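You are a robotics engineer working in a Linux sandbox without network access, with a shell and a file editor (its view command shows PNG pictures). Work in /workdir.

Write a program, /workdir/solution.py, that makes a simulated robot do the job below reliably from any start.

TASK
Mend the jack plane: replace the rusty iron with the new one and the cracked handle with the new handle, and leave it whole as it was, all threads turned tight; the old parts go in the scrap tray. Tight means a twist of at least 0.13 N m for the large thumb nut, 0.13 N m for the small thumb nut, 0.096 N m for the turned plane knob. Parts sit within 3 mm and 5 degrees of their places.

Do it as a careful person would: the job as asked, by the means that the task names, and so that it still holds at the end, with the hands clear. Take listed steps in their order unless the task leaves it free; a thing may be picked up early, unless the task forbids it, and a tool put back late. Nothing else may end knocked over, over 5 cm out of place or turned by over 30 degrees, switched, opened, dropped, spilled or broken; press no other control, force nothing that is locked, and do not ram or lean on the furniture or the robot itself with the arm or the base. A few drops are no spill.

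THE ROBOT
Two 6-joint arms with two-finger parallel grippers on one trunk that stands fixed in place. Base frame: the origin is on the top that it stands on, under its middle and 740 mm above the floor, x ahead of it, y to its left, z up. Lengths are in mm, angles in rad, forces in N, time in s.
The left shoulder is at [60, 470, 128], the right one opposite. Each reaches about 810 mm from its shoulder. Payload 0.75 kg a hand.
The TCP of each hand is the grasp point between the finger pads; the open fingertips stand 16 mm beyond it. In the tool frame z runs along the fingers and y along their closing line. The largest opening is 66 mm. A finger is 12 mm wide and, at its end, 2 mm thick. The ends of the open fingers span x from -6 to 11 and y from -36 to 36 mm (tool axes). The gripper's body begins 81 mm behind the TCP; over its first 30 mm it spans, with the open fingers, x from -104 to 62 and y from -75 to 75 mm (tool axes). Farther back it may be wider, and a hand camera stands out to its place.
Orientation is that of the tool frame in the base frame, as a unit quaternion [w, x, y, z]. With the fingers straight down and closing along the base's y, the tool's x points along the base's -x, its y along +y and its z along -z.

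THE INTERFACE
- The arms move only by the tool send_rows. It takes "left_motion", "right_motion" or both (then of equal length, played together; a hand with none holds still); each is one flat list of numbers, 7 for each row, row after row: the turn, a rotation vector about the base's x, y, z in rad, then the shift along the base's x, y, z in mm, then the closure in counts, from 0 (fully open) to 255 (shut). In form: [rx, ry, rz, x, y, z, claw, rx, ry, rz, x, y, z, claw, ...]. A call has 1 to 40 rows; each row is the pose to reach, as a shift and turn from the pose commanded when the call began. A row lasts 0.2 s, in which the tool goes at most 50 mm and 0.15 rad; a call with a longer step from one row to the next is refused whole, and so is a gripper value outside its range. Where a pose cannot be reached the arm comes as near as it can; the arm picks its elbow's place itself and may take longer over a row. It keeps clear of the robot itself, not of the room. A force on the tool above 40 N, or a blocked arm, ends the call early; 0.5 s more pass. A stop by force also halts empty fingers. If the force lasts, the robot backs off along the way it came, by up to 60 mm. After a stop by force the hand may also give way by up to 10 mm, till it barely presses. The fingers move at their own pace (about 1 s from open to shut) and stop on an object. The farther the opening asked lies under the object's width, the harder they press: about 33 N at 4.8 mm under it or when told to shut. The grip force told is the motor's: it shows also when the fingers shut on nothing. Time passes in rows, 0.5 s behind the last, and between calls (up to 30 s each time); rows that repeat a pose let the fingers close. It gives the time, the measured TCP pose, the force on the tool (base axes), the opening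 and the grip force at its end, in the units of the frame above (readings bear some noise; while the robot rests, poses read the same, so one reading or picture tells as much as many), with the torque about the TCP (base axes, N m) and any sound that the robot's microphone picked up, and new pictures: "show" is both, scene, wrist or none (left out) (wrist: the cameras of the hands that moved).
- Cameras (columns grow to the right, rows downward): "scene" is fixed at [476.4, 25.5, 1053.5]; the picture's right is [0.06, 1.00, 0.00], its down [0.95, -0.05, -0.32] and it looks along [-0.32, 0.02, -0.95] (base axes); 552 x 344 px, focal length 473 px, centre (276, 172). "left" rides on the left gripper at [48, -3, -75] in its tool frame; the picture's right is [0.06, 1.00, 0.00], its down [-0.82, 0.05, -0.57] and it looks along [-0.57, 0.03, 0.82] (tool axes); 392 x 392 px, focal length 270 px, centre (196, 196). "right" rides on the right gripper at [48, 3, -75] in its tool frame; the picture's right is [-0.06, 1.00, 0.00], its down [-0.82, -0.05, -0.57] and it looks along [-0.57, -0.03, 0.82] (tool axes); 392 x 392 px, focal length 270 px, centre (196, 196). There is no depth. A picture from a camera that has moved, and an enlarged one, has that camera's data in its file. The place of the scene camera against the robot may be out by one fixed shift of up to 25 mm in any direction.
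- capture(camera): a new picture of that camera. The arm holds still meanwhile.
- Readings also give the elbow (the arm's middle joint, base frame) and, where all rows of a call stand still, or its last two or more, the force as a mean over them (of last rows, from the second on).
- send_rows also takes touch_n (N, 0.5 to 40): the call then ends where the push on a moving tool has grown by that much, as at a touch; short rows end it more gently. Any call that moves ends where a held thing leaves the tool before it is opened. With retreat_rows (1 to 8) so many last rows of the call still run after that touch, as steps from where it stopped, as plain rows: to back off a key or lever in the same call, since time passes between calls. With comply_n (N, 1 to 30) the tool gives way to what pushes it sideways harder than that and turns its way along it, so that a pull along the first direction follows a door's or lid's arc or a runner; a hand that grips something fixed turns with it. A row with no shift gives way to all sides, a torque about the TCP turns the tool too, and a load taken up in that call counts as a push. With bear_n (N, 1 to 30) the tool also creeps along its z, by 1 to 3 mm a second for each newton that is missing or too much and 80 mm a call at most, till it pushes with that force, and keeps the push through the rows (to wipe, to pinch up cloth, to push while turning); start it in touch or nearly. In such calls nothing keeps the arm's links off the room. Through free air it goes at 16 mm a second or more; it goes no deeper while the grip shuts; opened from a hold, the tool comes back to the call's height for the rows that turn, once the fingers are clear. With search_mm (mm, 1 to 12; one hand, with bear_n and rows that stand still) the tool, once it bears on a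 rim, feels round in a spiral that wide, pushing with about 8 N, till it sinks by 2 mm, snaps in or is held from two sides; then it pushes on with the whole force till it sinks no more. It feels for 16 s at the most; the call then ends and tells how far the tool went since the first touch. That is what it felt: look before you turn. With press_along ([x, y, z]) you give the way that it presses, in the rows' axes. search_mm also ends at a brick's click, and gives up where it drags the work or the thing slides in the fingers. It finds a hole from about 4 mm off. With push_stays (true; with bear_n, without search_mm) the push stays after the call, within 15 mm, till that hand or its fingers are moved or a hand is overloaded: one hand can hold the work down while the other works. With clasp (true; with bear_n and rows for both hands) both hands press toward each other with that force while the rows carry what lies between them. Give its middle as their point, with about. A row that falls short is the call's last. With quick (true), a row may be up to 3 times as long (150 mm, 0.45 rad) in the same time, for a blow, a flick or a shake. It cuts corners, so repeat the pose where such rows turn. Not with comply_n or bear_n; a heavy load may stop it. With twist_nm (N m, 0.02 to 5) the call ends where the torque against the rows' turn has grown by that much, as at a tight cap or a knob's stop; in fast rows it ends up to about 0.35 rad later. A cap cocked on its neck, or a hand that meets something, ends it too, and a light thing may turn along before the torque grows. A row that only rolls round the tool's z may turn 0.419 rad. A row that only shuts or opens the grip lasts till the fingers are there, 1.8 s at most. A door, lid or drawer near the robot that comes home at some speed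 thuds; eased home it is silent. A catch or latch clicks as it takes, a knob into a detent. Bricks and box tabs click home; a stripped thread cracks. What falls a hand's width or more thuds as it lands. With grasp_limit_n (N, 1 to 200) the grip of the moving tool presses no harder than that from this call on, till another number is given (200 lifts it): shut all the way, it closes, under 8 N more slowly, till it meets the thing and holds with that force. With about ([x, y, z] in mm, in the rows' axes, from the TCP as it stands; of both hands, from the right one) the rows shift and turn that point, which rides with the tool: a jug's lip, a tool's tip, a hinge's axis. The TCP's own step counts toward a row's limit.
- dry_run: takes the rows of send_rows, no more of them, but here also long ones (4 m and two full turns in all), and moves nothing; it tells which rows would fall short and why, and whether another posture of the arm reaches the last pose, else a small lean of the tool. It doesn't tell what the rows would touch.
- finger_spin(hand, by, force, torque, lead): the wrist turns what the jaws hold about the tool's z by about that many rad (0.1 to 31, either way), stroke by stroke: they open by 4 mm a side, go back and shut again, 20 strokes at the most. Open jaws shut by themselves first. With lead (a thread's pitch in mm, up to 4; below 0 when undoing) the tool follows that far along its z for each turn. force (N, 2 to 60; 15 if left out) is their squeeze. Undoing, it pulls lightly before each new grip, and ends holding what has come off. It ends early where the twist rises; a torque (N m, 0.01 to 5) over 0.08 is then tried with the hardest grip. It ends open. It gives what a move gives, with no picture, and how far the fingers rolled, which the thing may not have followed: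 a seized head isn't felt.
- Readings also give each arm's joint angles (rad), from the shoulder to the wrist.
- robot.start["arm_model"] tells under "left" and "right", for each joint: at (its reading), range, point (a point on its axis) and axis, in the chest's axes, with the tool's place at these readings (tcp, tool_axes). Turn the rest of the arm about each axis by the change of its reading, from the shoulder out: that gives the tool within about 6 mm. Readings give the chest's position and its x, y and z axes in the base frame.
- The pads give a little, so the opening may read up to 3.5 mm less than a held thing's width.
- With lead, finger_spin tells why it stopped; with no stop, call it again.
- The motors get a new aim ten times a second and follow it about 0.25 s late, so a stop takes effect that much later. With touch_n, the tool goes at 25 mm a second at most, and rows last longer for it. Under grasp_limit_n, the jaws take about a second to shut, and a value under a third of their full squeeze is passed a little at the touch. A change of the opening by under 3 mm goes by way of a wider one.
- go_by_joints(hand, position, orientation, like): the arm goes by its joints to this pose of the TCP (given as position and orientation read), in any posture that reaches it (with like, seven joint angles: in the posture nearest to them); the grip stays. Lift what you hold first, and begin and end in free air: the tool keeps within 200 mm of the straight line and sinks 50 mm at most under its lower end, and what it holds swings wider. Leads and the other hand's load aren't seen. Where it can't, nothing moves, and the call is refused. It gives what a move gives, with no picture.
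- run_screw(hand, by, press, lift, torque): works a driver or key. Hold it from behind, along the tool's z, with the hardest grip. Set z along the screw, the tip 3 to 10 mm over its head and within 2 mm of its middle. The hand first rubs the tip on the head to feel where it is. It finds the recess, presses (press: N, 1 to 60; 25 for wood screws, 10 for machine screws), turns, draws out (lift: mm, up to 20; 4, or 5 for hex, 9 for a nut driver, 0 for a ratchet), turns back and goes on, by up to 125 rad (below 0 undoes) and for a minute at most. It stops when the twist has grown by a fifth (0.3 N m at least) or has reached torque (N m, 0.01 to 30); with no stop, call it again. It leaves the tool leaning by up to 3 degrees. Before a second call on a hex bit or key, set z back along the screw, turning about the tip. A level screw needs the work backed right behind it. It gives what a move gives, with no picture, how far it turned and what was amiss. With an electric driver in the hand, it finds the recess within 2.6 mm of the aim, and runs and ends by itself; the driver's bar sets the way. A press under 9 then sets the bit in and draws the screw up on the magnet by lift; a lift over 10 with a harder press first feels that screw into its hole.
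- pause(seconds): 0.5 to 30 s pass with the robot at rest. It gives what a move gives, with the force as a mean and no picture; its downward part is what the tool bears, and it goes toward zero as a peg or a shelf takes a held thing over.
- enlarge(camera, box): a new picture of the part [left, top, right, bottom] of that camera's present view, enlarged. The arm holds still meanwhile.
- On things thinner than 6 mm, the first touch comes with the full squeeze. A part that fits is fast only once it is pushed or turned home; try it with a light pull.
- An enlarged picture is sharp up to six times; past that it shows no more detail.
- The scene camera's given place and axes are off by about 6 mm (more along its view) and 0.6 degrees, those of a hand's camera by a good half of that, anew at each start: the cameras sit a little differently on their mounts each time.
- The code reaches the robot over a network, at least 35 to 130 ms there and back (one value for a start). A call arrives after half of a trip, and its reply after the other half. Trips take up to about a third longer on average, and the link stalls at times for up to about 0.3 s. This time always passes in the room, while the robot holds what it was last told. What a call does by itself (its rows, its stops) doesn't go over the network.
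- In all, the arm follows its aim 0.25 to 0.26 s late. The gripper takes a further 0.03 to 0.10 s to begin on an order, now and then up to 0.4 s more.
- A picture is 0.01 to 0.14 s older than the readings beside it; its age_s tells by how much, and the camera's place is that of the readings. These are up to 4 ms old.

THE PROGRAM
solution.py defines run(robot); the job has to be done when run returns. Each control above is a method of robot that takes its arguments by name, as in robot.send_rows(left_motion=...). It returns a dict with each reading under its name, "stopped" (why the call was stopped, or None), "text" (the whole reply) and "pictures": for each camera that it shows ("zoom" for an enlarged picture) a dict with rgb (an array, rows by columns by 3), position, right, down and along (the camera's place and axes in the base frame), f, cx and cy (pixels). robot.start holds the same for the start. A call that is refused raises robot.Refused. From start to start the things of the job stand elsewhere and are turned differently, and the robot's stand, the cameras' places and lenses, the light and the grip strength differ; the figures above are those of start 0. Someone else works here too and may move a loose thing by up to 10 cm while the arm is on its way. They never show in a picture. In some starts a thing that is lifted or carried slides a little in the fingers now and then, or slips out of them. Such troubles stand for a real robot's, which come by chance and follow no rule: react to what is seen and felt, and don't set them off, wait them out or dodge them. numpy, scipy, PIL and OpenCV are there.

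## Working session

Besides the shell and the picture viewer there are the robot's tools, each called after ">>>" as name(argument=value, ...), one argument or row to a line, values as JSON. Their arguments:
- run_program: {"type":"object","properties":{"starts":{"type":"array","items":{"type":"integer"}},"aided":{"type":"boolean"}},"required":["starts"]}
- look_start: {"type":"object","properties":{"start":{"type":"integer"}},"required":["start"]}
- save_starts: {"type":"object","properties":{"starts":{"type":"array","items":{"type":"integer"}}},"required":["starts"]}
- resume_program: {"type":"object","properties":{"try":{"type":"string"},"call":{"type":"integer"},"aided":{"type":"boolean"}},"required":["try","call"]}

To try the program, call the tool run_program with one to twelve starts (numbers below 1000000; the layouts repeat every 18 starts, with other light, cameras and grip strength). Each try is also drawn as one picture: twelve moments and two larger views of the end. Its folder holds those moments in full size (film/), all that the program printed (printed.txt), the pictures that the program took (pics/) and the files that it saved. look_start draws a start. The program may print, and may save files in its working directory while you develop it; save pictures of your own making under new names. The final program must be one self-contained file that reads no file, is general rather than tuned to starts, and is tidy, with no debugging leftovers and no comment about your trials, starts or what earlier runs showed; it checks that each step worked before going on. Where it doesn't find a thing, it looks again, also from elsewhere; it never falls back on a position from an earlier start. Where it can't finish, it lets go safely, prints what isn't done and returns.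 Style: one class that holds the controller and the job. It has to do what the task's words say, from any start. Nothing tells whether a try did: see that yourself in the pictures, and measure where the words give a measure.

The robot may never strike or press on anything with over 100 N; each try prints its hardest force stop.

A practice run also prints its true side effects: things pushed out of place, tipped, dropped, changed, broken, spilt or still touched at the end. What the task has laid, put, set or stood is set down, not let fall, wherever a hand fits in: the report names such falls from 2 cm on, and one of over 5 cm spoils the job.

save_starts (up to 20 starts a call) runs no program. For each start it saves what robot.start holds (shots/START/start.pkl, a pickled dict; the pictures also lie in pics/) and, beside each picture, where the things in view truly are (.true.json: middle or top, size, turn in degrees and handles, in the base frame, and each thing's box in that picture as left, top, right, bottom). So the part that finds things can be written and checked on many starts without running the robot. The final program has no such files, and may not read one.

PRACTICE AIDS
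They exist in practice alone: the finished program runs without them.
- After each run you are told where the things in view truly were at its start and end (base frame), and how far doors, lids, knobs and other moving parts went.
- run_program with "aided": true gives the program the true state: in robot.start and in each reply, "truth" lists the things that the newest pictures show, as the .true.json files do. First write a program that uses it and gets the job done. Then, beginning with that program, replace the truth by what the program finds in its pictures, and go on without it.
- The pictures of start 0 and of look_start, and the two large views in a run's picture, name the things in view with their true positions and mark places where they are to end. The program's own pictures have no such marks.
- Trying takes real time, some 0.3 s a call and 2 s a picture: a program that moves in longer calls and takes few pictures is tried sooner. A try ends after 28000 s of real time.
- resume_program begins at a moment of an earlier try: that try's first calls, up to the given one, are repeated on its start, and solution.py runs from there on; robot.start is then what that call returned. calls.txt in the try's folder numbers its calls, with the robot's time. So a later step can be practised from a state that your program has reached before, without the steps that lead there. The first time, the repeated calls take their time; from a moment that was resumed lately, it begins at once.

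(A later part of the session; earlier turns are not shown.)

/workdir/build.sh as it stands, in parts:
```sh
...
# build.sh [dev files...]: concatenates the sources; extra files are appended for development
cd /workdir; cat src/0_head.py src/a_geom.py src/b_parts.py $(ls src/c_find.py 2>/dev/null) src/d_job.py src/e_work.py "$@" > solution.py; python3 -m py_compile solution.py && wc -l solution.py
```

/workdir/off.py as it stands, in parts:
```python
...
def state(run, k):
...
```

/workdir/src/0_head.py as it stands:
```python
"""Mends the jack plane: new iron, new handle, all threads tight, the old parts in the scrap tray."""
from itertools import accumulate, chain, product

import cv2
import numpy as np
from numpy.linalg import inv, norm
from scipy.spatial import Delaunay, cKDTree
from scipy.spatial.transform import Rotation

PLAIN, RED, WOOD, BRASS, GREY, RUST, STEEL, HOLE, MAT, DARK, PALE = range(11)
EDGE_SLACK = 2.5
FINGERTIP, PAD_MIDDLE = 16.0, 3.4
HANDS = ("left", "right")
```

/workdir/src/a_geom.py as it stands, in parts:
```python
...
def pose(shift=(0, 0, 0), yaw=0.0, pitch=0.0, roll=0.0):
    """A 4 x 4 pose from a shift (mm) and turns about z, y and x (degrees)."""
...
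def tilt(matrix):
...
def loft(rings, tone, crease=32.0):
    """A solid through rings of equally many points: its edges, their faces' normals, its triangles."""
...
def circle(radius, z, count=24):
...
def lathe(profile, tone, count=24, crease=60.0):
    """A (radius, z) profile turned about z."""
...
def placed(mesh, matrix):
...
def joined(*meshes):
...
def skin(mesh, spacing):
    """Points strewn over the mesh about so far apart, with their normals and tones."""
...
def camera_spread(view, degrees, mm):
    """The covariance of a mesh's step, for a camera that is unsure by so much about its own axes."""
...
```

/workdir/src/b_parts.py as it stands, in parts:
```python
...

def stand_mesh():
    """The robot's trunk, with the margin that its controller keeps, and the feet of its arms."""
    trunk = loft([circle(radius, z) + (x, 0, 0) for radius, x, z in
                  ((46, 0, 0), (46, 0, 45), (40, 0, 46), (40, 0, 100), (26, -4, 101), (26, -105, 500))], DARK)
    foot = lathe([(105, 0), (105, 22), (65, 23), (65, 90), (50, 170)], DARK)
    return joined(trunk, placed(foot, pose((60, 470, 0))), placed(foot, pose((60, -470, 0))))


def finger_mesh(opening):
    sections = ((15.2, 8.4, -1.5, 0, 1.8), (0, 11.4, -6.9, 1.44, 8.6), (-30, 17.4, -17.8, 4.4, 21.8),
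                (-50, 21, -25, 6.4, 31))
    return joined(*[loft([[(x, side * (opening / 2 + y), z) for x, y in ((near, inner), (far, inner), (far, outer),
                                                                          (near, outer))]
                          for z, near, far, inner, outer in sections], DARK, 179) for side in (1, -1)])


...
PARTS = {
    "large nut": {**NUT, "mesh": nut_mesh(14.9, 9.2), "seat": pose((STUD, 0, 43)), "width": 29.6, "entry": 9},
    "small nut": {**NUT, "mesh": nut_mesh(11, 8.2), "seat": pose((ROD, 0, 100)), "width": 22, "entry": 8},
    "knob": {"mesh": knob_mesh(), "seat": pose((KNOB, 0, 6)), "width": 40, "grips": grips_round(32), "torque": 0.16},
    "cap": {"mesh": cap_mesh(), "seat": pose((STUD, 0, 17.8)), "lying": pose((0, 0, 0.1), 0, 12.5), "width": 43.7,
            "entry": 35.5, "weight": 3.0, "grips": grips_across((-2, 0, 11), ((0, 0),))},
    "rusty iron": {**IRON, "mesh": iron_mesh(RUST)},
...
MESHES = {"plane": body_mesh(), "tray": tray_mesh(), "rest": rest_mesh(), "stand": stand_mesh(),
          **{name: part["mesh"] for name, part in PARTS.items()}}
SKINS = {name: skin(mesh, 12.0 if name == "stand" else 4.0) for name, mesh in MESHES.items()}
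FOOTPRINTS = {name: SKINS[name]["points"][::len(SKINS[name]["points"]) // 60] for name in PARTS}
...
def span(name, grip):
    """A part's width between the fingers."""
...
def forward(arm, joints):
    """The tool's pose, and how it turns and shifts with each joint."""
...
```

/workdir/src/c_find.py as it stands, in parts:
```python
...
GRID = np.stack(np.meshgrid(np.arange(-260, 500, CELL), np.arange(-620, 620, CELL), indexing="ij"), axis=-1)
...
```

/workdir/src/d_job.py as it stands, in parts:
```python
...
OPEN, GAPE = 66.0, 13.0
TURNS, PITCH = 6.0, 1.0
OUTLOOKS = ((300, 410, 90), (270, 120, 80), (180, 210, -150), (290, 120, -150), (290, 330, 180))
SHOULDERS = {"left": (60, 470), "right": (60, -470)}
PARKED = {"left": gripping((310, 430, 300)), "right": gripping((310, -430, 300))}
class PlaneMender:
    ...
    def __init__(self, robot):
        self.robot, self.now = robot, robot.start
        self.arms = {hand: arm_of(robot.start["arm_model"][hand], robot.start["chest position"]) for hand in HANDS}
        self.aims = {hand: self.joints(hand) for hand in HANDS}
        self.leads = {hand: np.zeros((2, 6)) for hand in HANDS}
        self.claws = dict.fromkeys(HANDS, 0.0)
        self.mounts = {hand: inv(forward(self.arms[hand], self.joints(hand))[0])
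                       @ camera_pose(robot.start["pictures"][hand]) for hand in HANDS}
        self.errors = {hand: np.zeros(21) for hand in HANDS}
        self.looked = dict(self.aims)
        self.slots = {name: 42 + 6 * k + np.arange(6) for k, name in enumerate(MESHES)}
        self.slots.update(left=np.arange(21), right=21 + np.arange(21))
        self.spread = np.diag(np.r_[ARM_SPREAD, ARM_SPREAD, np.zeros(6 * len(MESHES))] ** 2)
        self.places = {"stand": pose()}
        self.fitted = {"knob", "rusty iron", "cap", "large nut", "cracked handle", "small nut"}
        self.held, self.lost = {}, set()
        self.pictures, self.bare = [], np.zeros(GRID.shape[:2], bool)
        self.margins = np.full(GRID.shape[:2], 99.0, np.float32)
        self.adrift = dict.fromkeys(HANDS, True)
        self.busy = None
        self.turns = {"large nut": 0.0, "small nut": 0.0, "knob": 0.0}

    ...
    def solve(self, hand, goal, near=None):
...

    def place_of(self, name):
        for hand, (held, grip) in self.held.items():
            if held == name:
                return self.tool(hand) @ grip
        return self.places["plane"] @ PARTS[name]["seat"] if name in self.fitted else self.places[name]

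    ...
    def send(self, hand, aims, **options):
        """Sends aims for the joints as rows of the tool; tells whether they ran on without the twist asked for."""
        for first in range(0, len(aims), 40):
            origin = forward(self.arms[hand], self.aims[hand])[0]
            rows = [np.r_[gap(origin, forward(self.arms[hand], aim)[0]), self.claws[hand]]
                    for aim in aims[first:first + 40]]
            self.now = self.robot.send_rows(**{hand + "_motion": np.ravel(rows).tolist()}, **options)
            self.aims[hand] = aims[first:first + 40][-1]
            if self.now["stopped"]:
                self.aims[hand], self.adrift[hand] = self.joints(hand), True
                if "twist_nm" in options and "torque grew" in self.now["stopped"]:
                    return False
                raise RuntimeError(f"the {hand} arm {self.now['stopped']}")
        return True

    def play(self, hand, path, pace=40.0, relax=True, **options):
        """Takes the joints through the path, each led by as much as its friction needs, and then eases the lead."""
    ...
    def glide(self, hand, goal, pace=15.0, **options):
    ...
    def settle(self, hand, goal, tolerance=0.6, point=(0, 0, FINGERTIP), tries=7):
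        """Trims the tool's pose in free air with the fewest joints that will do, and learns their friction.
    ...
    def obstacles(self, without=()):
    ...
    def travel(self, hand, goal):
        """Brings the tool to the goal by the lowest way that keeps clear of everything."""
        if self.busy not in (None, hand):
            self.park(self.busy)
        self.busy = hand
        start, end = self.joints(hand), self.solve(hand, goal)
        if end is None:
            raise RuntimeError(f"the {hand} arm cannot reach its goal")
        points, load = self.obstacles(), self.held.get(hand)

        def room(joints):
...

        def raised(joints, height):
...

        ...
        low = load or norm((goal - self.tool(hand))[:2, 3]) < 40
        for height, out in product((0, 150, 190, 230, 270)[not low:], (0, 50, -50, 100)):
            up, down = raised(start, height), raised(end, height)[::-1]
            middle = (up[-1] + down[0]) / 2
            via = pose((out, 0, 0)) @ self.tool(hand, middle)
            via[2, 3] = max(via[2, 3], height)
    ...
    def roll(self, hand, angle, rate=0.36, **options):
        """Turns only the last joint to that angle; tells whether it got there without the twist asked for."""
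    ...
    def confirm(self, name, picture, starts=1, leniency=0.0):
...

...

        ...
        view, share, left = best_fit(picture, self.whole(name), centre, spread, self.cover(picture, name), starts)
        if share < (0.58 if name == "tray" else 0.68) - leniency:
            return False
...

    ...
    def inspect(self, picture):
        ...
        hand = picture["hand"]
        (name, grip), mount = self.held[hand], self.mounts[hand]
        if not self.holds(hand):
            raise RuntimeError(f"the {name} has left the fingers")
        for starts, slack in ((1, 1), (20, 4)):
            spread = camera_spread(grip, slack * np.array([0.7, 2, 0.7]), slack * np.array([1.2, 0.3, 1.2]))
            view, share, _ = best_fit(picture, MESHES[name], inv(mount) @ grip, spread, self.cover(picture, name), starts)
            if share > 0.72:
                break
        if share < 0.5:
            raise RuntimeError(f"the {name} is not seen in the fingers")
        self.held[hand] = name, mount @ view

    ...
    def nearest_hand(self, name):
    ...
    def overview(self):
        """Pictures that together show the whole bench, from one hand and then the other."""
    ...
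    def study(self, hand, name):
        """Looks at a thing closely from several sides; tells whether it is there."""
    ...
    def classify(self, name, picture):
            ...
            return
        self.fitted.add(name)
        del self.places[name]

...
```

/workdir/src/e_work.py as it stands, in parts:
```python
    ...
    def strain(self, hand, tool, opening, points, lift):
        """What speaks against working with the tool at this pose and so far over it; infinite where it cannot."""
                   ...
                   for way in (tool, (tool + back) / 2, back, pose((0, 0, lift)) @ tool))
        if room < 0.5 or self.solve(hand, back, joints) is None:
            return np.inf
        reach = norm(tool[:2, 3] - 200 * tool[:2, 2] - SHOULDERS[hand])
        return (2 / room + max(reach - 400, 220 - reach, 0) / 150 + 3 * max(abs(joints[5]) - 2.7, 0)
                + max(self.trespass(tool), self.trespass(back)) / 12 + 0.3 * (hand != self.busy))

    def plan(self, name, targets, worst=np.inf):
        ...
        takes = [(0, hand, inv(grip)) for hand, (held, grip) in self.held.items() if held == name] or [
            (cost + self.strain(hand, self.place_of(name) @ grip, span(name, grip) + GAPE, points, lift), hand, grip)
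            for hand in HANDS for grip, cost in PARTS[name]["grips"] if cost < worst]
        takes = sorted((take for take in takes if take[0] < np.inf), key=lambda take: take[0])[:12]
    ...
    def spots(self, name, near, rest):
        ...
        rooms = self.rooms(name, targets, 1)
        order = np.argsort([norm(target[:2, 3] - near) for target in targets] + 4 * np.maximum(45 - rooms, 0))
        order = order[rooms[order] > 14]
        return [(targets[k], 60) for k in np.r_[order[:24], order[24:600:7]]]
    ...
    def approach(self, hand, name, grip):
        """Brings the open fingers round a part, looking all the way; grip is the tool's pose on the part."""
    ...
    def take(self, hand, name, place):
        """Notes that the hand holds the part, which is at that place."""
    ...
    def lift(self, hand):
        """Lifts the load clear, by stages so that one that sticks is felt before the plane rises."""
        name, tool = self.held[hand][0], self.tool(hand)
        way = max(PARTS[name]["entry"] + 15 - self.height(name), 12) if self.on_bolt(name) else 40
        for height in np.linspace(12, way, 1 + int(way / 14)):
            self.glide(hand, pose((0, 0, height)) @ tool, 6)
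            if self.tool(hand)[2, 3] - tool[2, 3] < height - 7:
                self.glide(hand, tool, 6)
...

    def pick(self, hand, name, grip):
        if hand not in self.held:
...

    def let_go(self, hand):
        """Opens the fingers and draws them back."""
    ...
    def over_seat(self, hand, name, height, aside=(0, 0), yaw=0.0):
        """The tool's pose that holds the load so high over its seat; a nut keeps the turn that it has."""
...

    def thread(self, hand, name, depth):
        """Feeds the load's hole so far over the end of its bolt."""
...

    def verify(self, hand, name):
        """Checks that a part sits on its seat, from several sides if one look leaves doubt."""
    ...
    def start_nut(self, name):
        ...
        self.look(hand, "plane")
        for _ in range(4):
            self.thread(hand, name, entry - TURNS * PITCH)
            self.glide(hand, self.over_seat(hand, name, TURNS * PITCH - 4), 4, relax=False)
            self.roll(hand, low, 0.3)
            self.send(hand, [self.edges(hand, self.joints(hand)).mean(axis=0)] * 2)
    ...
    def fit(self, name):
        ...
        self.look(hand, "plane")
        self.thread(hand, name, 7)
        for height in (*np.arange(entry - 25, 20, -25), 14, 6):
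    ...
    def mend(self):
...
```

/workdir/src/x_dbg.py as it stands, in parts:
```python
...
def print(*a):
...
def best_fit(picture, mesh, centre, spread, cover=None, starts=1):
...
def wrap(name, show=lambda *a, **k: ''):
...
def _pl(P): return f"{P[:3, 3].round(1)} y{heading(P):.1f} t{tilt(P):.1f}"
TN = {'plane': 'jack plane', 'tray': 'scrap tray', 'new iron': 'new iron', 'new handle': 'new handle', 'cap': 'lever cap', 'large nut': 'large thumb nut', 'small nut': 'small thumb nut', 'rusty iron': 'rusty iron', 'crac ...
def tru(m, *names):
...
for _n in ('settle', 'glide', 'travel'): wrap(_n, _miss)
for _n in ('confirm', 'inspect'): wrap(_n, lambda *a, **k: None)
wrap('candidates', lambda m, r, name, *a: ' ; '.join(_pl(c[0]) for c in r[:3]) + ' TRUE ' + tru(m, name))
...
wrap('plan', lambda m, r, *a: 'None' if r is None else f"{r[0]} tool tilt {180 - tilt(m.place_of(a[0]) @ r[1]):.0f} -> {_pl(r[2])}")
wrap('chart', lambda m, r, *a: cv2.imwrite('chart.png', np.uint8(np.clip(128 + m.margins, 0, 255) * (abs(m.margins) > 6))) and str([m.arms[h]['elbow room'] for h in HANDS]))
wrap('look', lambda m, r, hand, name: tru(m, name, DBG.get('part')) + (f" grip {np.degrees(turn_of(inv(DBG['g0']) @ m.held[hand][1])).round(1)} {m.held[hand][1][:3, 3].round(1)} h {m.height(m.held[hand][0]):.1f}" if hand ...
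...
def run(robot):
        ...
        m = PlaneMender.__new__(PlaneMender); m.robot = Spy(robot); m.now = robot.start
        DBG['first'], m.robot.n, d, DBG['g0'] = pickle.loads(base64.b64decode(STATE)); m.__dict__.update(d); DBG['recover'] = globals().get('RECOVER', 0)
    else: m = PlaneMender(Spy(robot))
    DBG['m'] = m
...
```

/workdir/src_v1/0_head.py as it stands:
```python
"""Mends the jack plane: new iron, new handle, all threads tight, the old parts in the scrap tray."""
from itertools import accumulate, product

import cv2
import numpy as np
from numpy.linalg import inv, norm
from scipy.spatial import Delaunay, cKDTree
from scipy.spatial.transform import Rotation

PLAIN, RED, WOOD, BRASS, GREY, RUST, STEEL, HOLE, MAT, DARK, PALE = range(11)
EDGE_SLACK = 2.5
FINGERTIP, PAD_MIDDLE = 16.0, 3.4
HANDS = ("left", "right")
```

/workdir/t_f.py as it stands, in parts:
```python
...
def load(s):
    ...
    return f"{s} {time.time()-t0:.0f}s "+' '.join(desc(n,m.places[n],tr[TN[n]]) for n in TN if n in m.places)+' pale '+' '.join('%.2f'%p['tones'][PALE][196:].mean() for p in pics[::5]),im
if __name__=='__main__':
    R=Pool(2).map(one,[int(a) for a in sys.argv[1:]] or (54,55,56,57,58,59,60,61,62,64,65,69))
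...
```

```bash
cd /workdir; python3 - <<'E'
def sub(p,*pairs):
    s=open(p).read()
    for a,b in pairs:
        assert s.count(a)==1,(p,a,s.count(a))
        s=s.replace(a,b)
    open(p,'w').write(s)
def between(p,a,b,new):
    s=open(p).read(); i=s.index(a); j=s.index(b,i); open(p,'w').write(s[:i]+new+s[j:])
open('ed.py','w').write('''def sub(p,*pairs):
    s=open(p).read()
    for a,b in pairs:
        assert s.count(a)==1,(p,a,s.count(a))
        s=s.replace(a,b)
    open(p,'w').write(s)
def between(p,a,b,new):
    s=open(p).read(); i=s.index(a); j=s.index(b,i); open(p,'w').write(s[:i]+new+s[j:])
A,B,C,D,E=('/workdir/src/'+f+'.py' for f in ('a_geom','b_parts','c_find','d_job','e_work'))
''')
from ed import *
between(B,'def stand_mesh','def finger_mesh','''def stand_mesh(margin=0):
    """The robot's trunk and the feet of its arms, with the margin that the controller keeps round these."""
    trunk = loft([circle(radius, z) + (x, 0, 0) for radius, x, z in
                  ((46, 0, 0), (46, 0, 45), (40, 0, 46), (40, 0, 100), (26, -4, 101), (26, -105, 500))], DARK)
    foot = lathe([(105 + margin, 0), (105 + margin, 22 + 2.3 * margin), (65 + margin, 23 + 2.3 * margin),
                  (65 + margin, 90 + margin), (50, 170)], DARK)
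    return joined(trunk, placed(foot, pose((60, 470, 0))), placed(foot, pose((60, -470, 0))))


''')
sub(B,('''SKINS = {name: skin(mesh, 12.0 if name == "stand" else 4.0) for name, mesh in MESHES.items()}''',
'''SKINS = {name: skin(stand_mesh(22), 12.0) if name == "stand" else skin(mesh, 4.0) for name, mesh in MESHES.items()}'''),
('"entry": 35.5','"entry": 34.5'))
sub('src/0_head.py',('from itertools','from collections import Counter\nfrom itertools'))
sub(D,('''        self.held, self.lost = {}, set()
''','''        self.held, self.lost, self.failures = {}, set(), Counter()
'''),
('''TURNS, PITCH = 6.0, 1.0
''','''TURNS, PITCH = 6.0, 1.0
FAINT = {"tray": 0.1, "cracked handle": 0.18}
'''),
('''(0.58 if name == "tray" else 0.68) - leniency''','''0.68 - FAINT.get(name, 0) - leniency'''),
('''            if self.now["stopped"]:
                self.aims[hand], self.adrift[hand] = self.joints(hand), True
                if "twist_nm" in options and "torque grew" in self.now["stopped"]:
                    return False
                raise RuntimeError(f"the {hand} arm {self.now['stopped']}")
''','''            stop = self.now["stopped"] or "out of reach" in self.now["text"] and "fell short of its way"
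            if stop:
                self.aims[hand], self.adrift[hand] = self.joints(hand), True
                if "twist_nm" in options and "torque grew" in stop:
                    return False
                raise RuntimeError(f"the {hand} arm {stop}")
'''),
('''    def place_of(self, name):''','''    def reach(self, hand, goal, near=None):
        joints = self.solve(hand, goal, near)
        if joints is None:
            raise RuntimeError(f"the {hand} arm cannot reach its goal")
        return joints

    def dipped(self, hand, joints, depth):
        """The joint angles after the shoulder alone has lowered the tool by so much."""
        return joints - np.eye(6)[1] * depth / forward(self.arms[hand], joints)[1][5, 1]

    def place_of(self, name):'''),
('''        start, end = self.joints(hand), self.solve(hand, goal)
        if end is None:
            raise RuntimeError(f"the {hand} arm cannot reach its goal")
''','''        start, end = self.joints(hand), self.reach(hand, goal)
'''),
('''        for height, out in product((0, 150, 190, 230, 270)[not low:], (0, 50, -50, 100)):
''','''        for height, (ahead, aside) in product((0, 150, 190, 230, 270)[not low:], DETOURS):
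'''),
('''            via = pose((out, 0, 0)) @''','''            via = pose((ahead, aside * np.sign(SHOULDERS[hand][1]), 0)) @'''),
('''SHOULDERS = {''','''DETOURS = ((0, 0), (50, 0), (0, 70), (-50, 0), (100, 0), (60, 150))
SHOULDERS = {'''),
('''            spread = camera_spread(grip, slack * np.array([0.7, 2, 0.7]), slack * np.array([1.2, 0.3, 1.2]))
            view, share, _ = best_fit(picture, MESHES[name], inv(mount) @ grip, spread, self.cover(picture, name), starts)
            if share > 0.72:
                break
        if share < 0.5:
''','''            spread = camera_spread(grip, slack * np.array(degrees), slack * np.array(mm))
            view, share, _ = best_fit(picture, MESHES[name], inv(mount) @ grip, spread, cover, starts)
            if share > 0.72 - FAINT.get(name, 0):
                break
        if share < 0.5 - FAINT.get(name, 0):
'''),
('''        for starts, slack in ((1, 1), (20, 4)):
''','''        degrees, mm = ((0.3, 0.3, 0.1), (0.1, 0.1, 1.5)) if name in self.turns else ((0.7, 2, 0.7), (1.2, 0.3, 1.2))
        for starts, slack in ((1, 1), (20, 4)):
'''),
('''        (name, grip), mount = self.held[hand], self.mounts[hand]
''','''        (name, grip), mount = self.held[hand], self.mounts[hand]
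        cover = self.cover(picture, name)
'''),
)
sub(E,('''        if room < 0.5 or self.solve''','''        if room < -1.5 or self.solve'''),
('''        return (2 / room + max''','''        return (2 / max(room, 0.25) - 4 * min(room, 0) + max'''),
('''            (cost + self.strain(hand, self.place_of(name) @ grip, span(name, grip) + GAPE, points, lift), hand, grip)
''','''            (cost + 1.5 * self.failures[name, hand, grip.tobytes()]
             + self.strain(hand, self.place_of(name) @ grip, span(name, grip) + GAPE, points, lift), hand, grip)
'''),
('''        order = np.argsort([norm(target[:2, 3] - near) for target in targets] + 4 * np.maximum(45 - rooms, 0))
''','''        middles = np.array(targets)[:, :2, 3]
        order = np.argsort(norm(middles - near, axis=1) + 4 * np.maximum(45 - rooms, 0)
                           + 2 * np.maximum(170 - norm(middles, axis=1), 0))
'''),
('''< height - 7:''','''< height - 12:'''),
('''        for height in np.linspace(12, way, 1 + int(way / 14)):''','''        for height in np.linspace(16, way, 1 + int(way / 14)):'''),
('''self.height(name), 12) if''','''self.height(name), 16) if'''),
)
between(E,'    def pick(self','    def let_go','''    def centre(self, hand, name, force=200):
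        """Shuts the fingers on a loose nut, which slides into the middle between them."""
        self.close(hand, name, PARTS[name]["width"], force)
        tool = self.tool(hand)
        self.places[name] = pose(-tool[:3, 1] * (inv(tool) @ self.places[name])[1, 3]) @ self.places[name]

    def grip_nut(self, hand, name, grip):
        """Grips a loose nut crosswise first, where there is room, so that it ends on the wrist's axis."""
        opening, points, tool = span(name, grip) + GAPE, self.obstacles([name]), self.place_of(name) @ grip
        angle = self.reach(hand, tool)[5]
        turns = [turn for turn in (90, -90, 60, -60) if abs(angle - np.radians(turn)) < 2.9 and all(
            self.strain(hand, tool @ pose(yaw=yaw), opening, points, 0) < 3 for yaw in (turn / 2, turn))]
        self.approach(hand, name, grip @ pose(yaw=turns[0] if turns else 0))
        if turns:
            self.centre(hand, name, 16)
            self.set_opening(hand, opening)
            self.roll(hand, angle)
        self.centre(hand, name)

    def pick(self, hand, name, grip):
        if hand in self.held:
            return
        self.failures[name, hand, grip.tobytes()] += 1
        if name in self.turns:
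            self.grip_nut(hand, name, grip)
        else:
            self.approach(hand, name, grip)
            self.close(hand, name, span(name, grip))
        self.take(hand, name, self.place_of(name))
        self.lift(hand)
        self.inspect(self.photo(hand))
        self.failures[name, hand, grip.tobytes()] -= 1

''')
between(E,'    def thread(self','    def verify','''    def thread(self, hand, name, depth, attempt, **options):
        """Feeds the load's hole so far over the end of its bolt, a little aside on later attempts.

        The shoulder alone makes the last of the way, since each further joint would scatter it sideways."""
        entry = PARTS[name]["entry"]
        aside = 0.9 * (attempt > 1) * np.array([np.cos(2.4 * attempt), np.sin(2.4 * attempt)])
        self.glide(hand, self.over_seat(hand, name, entry + 5), 8)
        self.look(hand, "plane")
        joints = self.reach(hand, self.over_seat(hand, name, entry - 1, aside), self.joints(hand))
        self.settle(hand, self.tool(hand, self.dipped(hand, joints, -4.5)), 0.45, self.held[hand][1][:3, 3], 10)
        self.play(hand, [self.dipped(hand, self.joints(hand), self.height(name) - entry + depth)], 2.5, **options)

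    def lower(self, hand, name, height, pace, yaw=0.0):
        """Lowers the load along its bolt; gives how far it stays over that height."""
        self.glide(hand, self.over_seat(hand, name, height, yaw=yaw), pace)
        self.look(hand, "plane")
        return self.height(name) - height

''')
between(E,'''        for _ in range(4):
            self.thread''','''            self.roll(hand, low, 0.3)''','''        for attempt in range(6):
            self.thread(hand, name, entry - TURNS * PITCH + 4, attempt, relax=False)
''')
between(E,'''        self.thread(hand, name, 7)''','''        self.fitted.add(name)
        self.let_go''','''        for attempt in range(7):
            self.thread(hand, name, 5, attempt)
            if self.lower(hand, name, entry - 9, 3) < 3.7:
                break
        else:
            raise RuntimeError(f"the {name} does not go over its bolt")
        for height in (*np.arange(entry - 25, 20, -25), 14, 6):
            if self.lower(hand, name, height, 6) > 6:
                raise RuntimeError(f"the {name} sticks on its bolt")
            self.settle(hand, self.over_seat(hand, name, height), 0.7, self.held[hand][1][:3, 3], 3)
        for yaw in (0, 2, 0, -2, 0, 4, 0, -4, 0):
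            if self.lower(hand, name, -2, 3, yaw) < 4 and yaw == 0:
                break
        else:
            raise RuntimeError(f"the {name} does not go down on its seat")
''')
sub('src/x_dbg.py',("for _n in ('confirm'","wrap('thread', lambda m, r, hand, name, *a, **k: f\"h {m.height(name):.1f} off {(inv(m.places['plane'] @ PARTS[name]['seat']) @ m.place_of(name))[:2, 3].round(1)} F {m.now[hand + '_contact_force']}\")\nfor _n in ('confirm'"),
("m.__dict__.update(d);","m.failures = Counter(); m.__dict__.update(d);"))
sub('off.py',("m.__dict__.update(d)\n","m.failures = Counter(); m.__dict__.update(d)\n"))
E
./build.sh src/x_dbg.py
cat > sim.py <<'E'
"""Kinematic dry job: perfect arms, true places, no pictures. sim.py [layouts] (env SEED: shuffle loose things, DROP: chance of a drop)"""
from off import *
import json, sys, os, traceback
from multiprocessing import Pool
TN={'plane':'jack plane','tray':'scrap tray','new iron':'new iron','new handle':'new handle'}
class R:
    class Refused(Exception): pass
class Sim(PlaneMender):
    def joints(s,h): return s.q[h].copy() if hasattr(s,'q') else super().joints(h)
    def opening(s,h): return s.w[h]
    def force(s,h): return 0
    def edges(s,h,j): return np.array([j,j])
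    def send(s,h,aims,**o):
        s.q[h]=s.aims[h]=aims[-1]; s.t+=.2*len(aims)+.5
        return 'twist_nm' not in o or (o['twist_nm']<.1 and s.turns[s.part]>.9)
    def anchor(s,h): s.adrift[h]=False
    def set_opening(s,h,w,**o): s.w[h]=w; s.claws[h]=255*(1-w/66); s.t+=1
    def close(s,h,n,w,force=200): s.w[h]=w-1.5; s.claws[h]=255
    def photo(s,h): s.t+=.8; return {'hand':h}
    def look(s,h,n): return s.photo(h)
    def inspect(s,p): pass
    def verify(s,h,n): pass
    def confirm(s,*a): return True
    def search(s,n):
        assert s.study(s.nearest_hand(n),n),'no view'; s.lost.discard(n)
    def classify(s,*a): pass
    def tug(s,h): return h not in s.held
    def survey(s):
        for h in HANDS: s.q[h]=s.aims[h]=s.solve(h,PARKED[h])
        list(s.overview())
        for n in ('plane','tray','new handle'): s.search(n)
    def locate(s,n): s.search(n)
    def plan(s,n,*a):
        r=super().plan(n,*a)
        if r: s.out.append(f"{n.split()[0][:2]}{n.split()[-1][:1]}:{r[0][0]}{180-tilt(s.place_of(n)@r[1]):.0f}>({r[2][0,3]:.0f},{r[2][1,3]:.0f})")
        return r
    def wrist_for(s,n):
        r=super().wrist_for(n); s.out.append(f"{n[0]}@{r[0][0]}{r[2]-r[1]:.1f}"); return r
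    def attempt(s,step,n):
        s.part=n
        try: step(n) if n else step(); return True
        except RuntimeError as e: s.out.append(f"\n   FAIL {step.__name__} {n}: {e} {[f.name for f in traceback.extract_tb(e.__traceback__)][1:]}"); return False
def make(L):
    r=R(); r.start=pickle.load(open(f'shots/{L}/start.pkl','rb')); m=Sim(r); m.q=dict(m.aims); m.w=dict.fromkeys(HANDS,66.); m.t=0; m.out=[]
    t={o['name']:o for o in json.load(open(f'shots/{L}/pics/000_scene.true.json'))['things']}
    for k in range(L+18,78,18): t={**{o['name']:o for o in json.load(open(f'shots/{k}/pics/000_scene.true.json'))['things']},**t}
    for n,k in TN.items(): m.places[n]=pose((*t[k]['centre'][:2],14*(n=='new iron')),t[k]['yaw'])
    m.places['rest']=m.places['new iron']
    if L==1: m.places['new handle']=state('025_start73',1).places['new handle']
    if L==15: m.places['new handle']=state('025_start87',1).places['new handle']
    c=state('025_start79' if L==7 else '025_start78',3); m.margins=np.maximum(c.margins,np.where((abs(GRID[...,0]-(60 if L==7 else 170))<110)&(abs(GRID[...,1])<380),50,-99)).astype(np.float32)
    m.arms['right' if L==7 else 'left']['elbow room']=150
    return m
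def one(L):
    m=make(L); t0=time.time(); import io,contextlib
    with contextlib.redirect_stdout(io.StringIO()): m.mend()
    return f"{L} {m.t:.0f}s cpu{time.time()-t0:.0f} "+' '.join(m.out)
if __name__=='__main__':
    for o in Pool(2).imap(one,[int(a) for a in sys.argv[1:]] or range(18)): print(o,flush=True)
E
time python3 sim.py
```

```text
1791 solution.py
0 1025s cpu17 l@r5.8 lan:r0>(260,-20) cac:r0>(100,-120) rui:r12>(270,-280) nei:l0>(171,-35) cac:r12>(170,-35) lan:r0>(170,-35) l@r5.8 s@l5.8 smn:l0>(200,105) crh:r20>(210,-295) neh:l0>(126,70) smn:l0>(126,70) s@l5.8 k@r5.8
1 1084s cpu23 neh:l28>(140,305) l@l3.8 lan:l0>(200,55) cac:l0>(220,-45) rui:r12>(220,-230) nei:l0>(104,49) cac:l12>(104,50) lan:l0>(104,50) l@l3.8 s@l5.8 smn:l0>(0,180) crh:l0>(200,5) crh:r20>(160,-245) neh:l0>(94,163) smn:l0>(94,163) s@l5.8 k@r5.8
2 1032s cpu19 l@l5.8 lan:l0>(240,80) cac:l0>(220,180) rui:r12>(220,-230) nei:l0>(167,12) cac:l12>(167,13) lan:l0>(167,13) l@l5.8 s@l5.8 smn:l0>(200,155) crh:r20>(160,-245) neh:l0>(126,119) smn:l0>(126,119) s@l5.8 k@r5.8
3 335s cpu9 l@l5.8 lan:l0>(220,130) cac:l0>(20,180) rui:r12>(220,-230) 
   FAIL fit new iron: there is no way to set the new iron down ['fit', 'fetch', 'lay_out']
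4 1056s cpu20 l@l5.8 lan:l0>(240,55) cac:l0>(80,180) rui:r12>(220,-230) nei:l12>(149,65) cac:l12>(149,65) lan:l0>(149,65) l@l5.8 s@l5.8 smn:l0>(100,205) crh:l0>(220,-20) crh:r20>(160,-245) neh:l0>(183,174) smn:l0>(183,174) s@l5.8 k@r5.8
5 1007s cpu21 l@l5.8 lan:l0>(220,55) cac:l0>(240,-45) rui:r12>(220,-230) nei:l0>(137,18) cac:l12>(137,19) lan:l0>(137,19) l@l5.8 s@l5.8 smn:l0>(220,130) crh:l0>(240,-20) crh:r20>(160,-245) neh:l0>(129,132) smn:l0>(129,132) s@l5.8 k@r5.8
6 995s cpu18 l@l5.8 lan:l0>(220,55) cac:l0>(280,-20) rui:r12>(220,-230) nei:l0>(137,19) cac:l12>(137,19) lan:l0>(137,19) l@l5.8 s@l5.8 smn:l0>(200,105) crh:r20>(160,-245) neh:l0>(109,130) smn:l0>(109,130) s@l5.8 k@r5.8
7 1027s cpu20 l@r4.0 lan:r0>(200,-20) cac:r0>(-40,-170) rui:l12>(-20,230) nei:r0>(112,-6) cac:r12>(112,-7) lan:r0>(112,-7) l@r4.0 s@r5.8 smn:r0>(200,-95) crh:l20>(85,215) neh:r0>(104,-120) smn:r0>(104,-120) s@r5.8 k@l5.8
8 997s cpu21 l@l5.8 lan:l0>(220,30) cac:l0>(240,105) rui:r12>(270,-280) nei:l0>(138,2) cac:l12>(138,2) lan:l0>(138,2) l@l5.8 s@l5.8 smn:l0>(200,130) crh:r20>(210,-295) neh:r20>(115,114) smn:l0>(115,114) s@l5.8 k@r5.8
9 1061s cpu23 l@l5.8 lan:l0>(240,5) cac:l0>(80,205) rui:r12>(220,-230) nei:l12>(157,32) cac:l12>(157,32) lan:l0>(157,32) l@l5.8 s@l5.8 smn:l0>(100,155) crh:l0>(240,-20) crh:r20>(160,-245) neh:l0>(186,142) smn:l0>(186,142) s@l5.8 k@r5.8
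10 1053s cpu20 l@l5.8 lan:l0>(260,55) cac:l0>(280,180) rui:r12>(220,-230) nei:l0>(168,59) cac:l12>(168,60) lan:l0>(168,60) l@l5.8 s@l5.8 smn:l0>(260,180) crh:l0>(260,30) crh:r20>(160,-245) neh:l0>(174,174) smn:l0>(174,174) s@l5.8 k@r5.8
11 351s cpu8 l@l5.8 lan:l0>(240,55) cac:l0>(240,-45) rui:r12>(220,-230) 
   FAIL fit new iron: there is no way to set the new iron down ['fit', 'fetch', 'lay_out']
12 349s cpu7 l@r5.8 lan:r0>(200,-45) cac:r0>(200,-120) rui:r12>(220,-280) 
   FAIL fit new iron: there is no way to set the new iron down ['fit', 'fetch', 'lay_out']
13 1043s cpu18 l@l5.8 lan:l0>(260,80) cac:l0>(260,180) rui:r12>(270,-230) nei:l0>(169,67) cac:l12>(169,67) lan:l0>(169,67) l@l5.8 s@l5.8 smn:l0>(220,205) crh:l0>(260,80) crh:r20>(165,-270) neh:l0>(135,176) smn:l0>(135,176) s@l5.8 k@r5.8
14 1025s cpu19 l@l4.0 lan:l0>(200,5) cac:l0>(-20,180) rui:r12>(220,-230) nei:l12>(112,20) cac:l12>(112,20) lan:l0>(112,20) l@l4.0 s@l5.8 smn:l0>(180,180) crh:r20>(160,-245) neh:l0>(94,132) smn:l0>(94,132) s@l5.8 k@r5.8
15 1142s cpu28 neh:l10>(60,155) neh:l45>(60,155) l@l5.8 lan:l0>(220,55) cac:l0>(260,155) rui:r12>(220,-230) nei:l0>(136,76) cac:l12>(136,76) lan:l0>(136,76) l@l5.8 s@l5.8 smn:l0>(240,155) crh:l0>(220,-20) crh:r20>(160,-245) neh:l0>(159,188) smn:l0>(159,188) s@l5.8 k@r4.0
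16 324s cpu9 l@r5.8 lan:r0>(120,-120) cac:r0>(280,-70) rui:r12>(270,-280) 
   FAIL fit new iron: there is no way to set the new iron down ['fit', 'fetch', 'lay_out']
17 1075s cpu19 l@l5.8 lan:l0>(260,5) cac:r0>(260,-95) rui:r12>(220,-280) nei:l0>(162,7) cac:r12>(162,7) lan:r0>(162,7) l@r5.8 s@l5.8 smn:l0>(280,130) crh:l20>(240,-70) crh:r20>(160,-295) neh:l0>(188,118) smn:l0>(188,118) s@l5.8 k@r5.8
real	2m41.293s
user	5m15.217s
sys	0m0.411s
```

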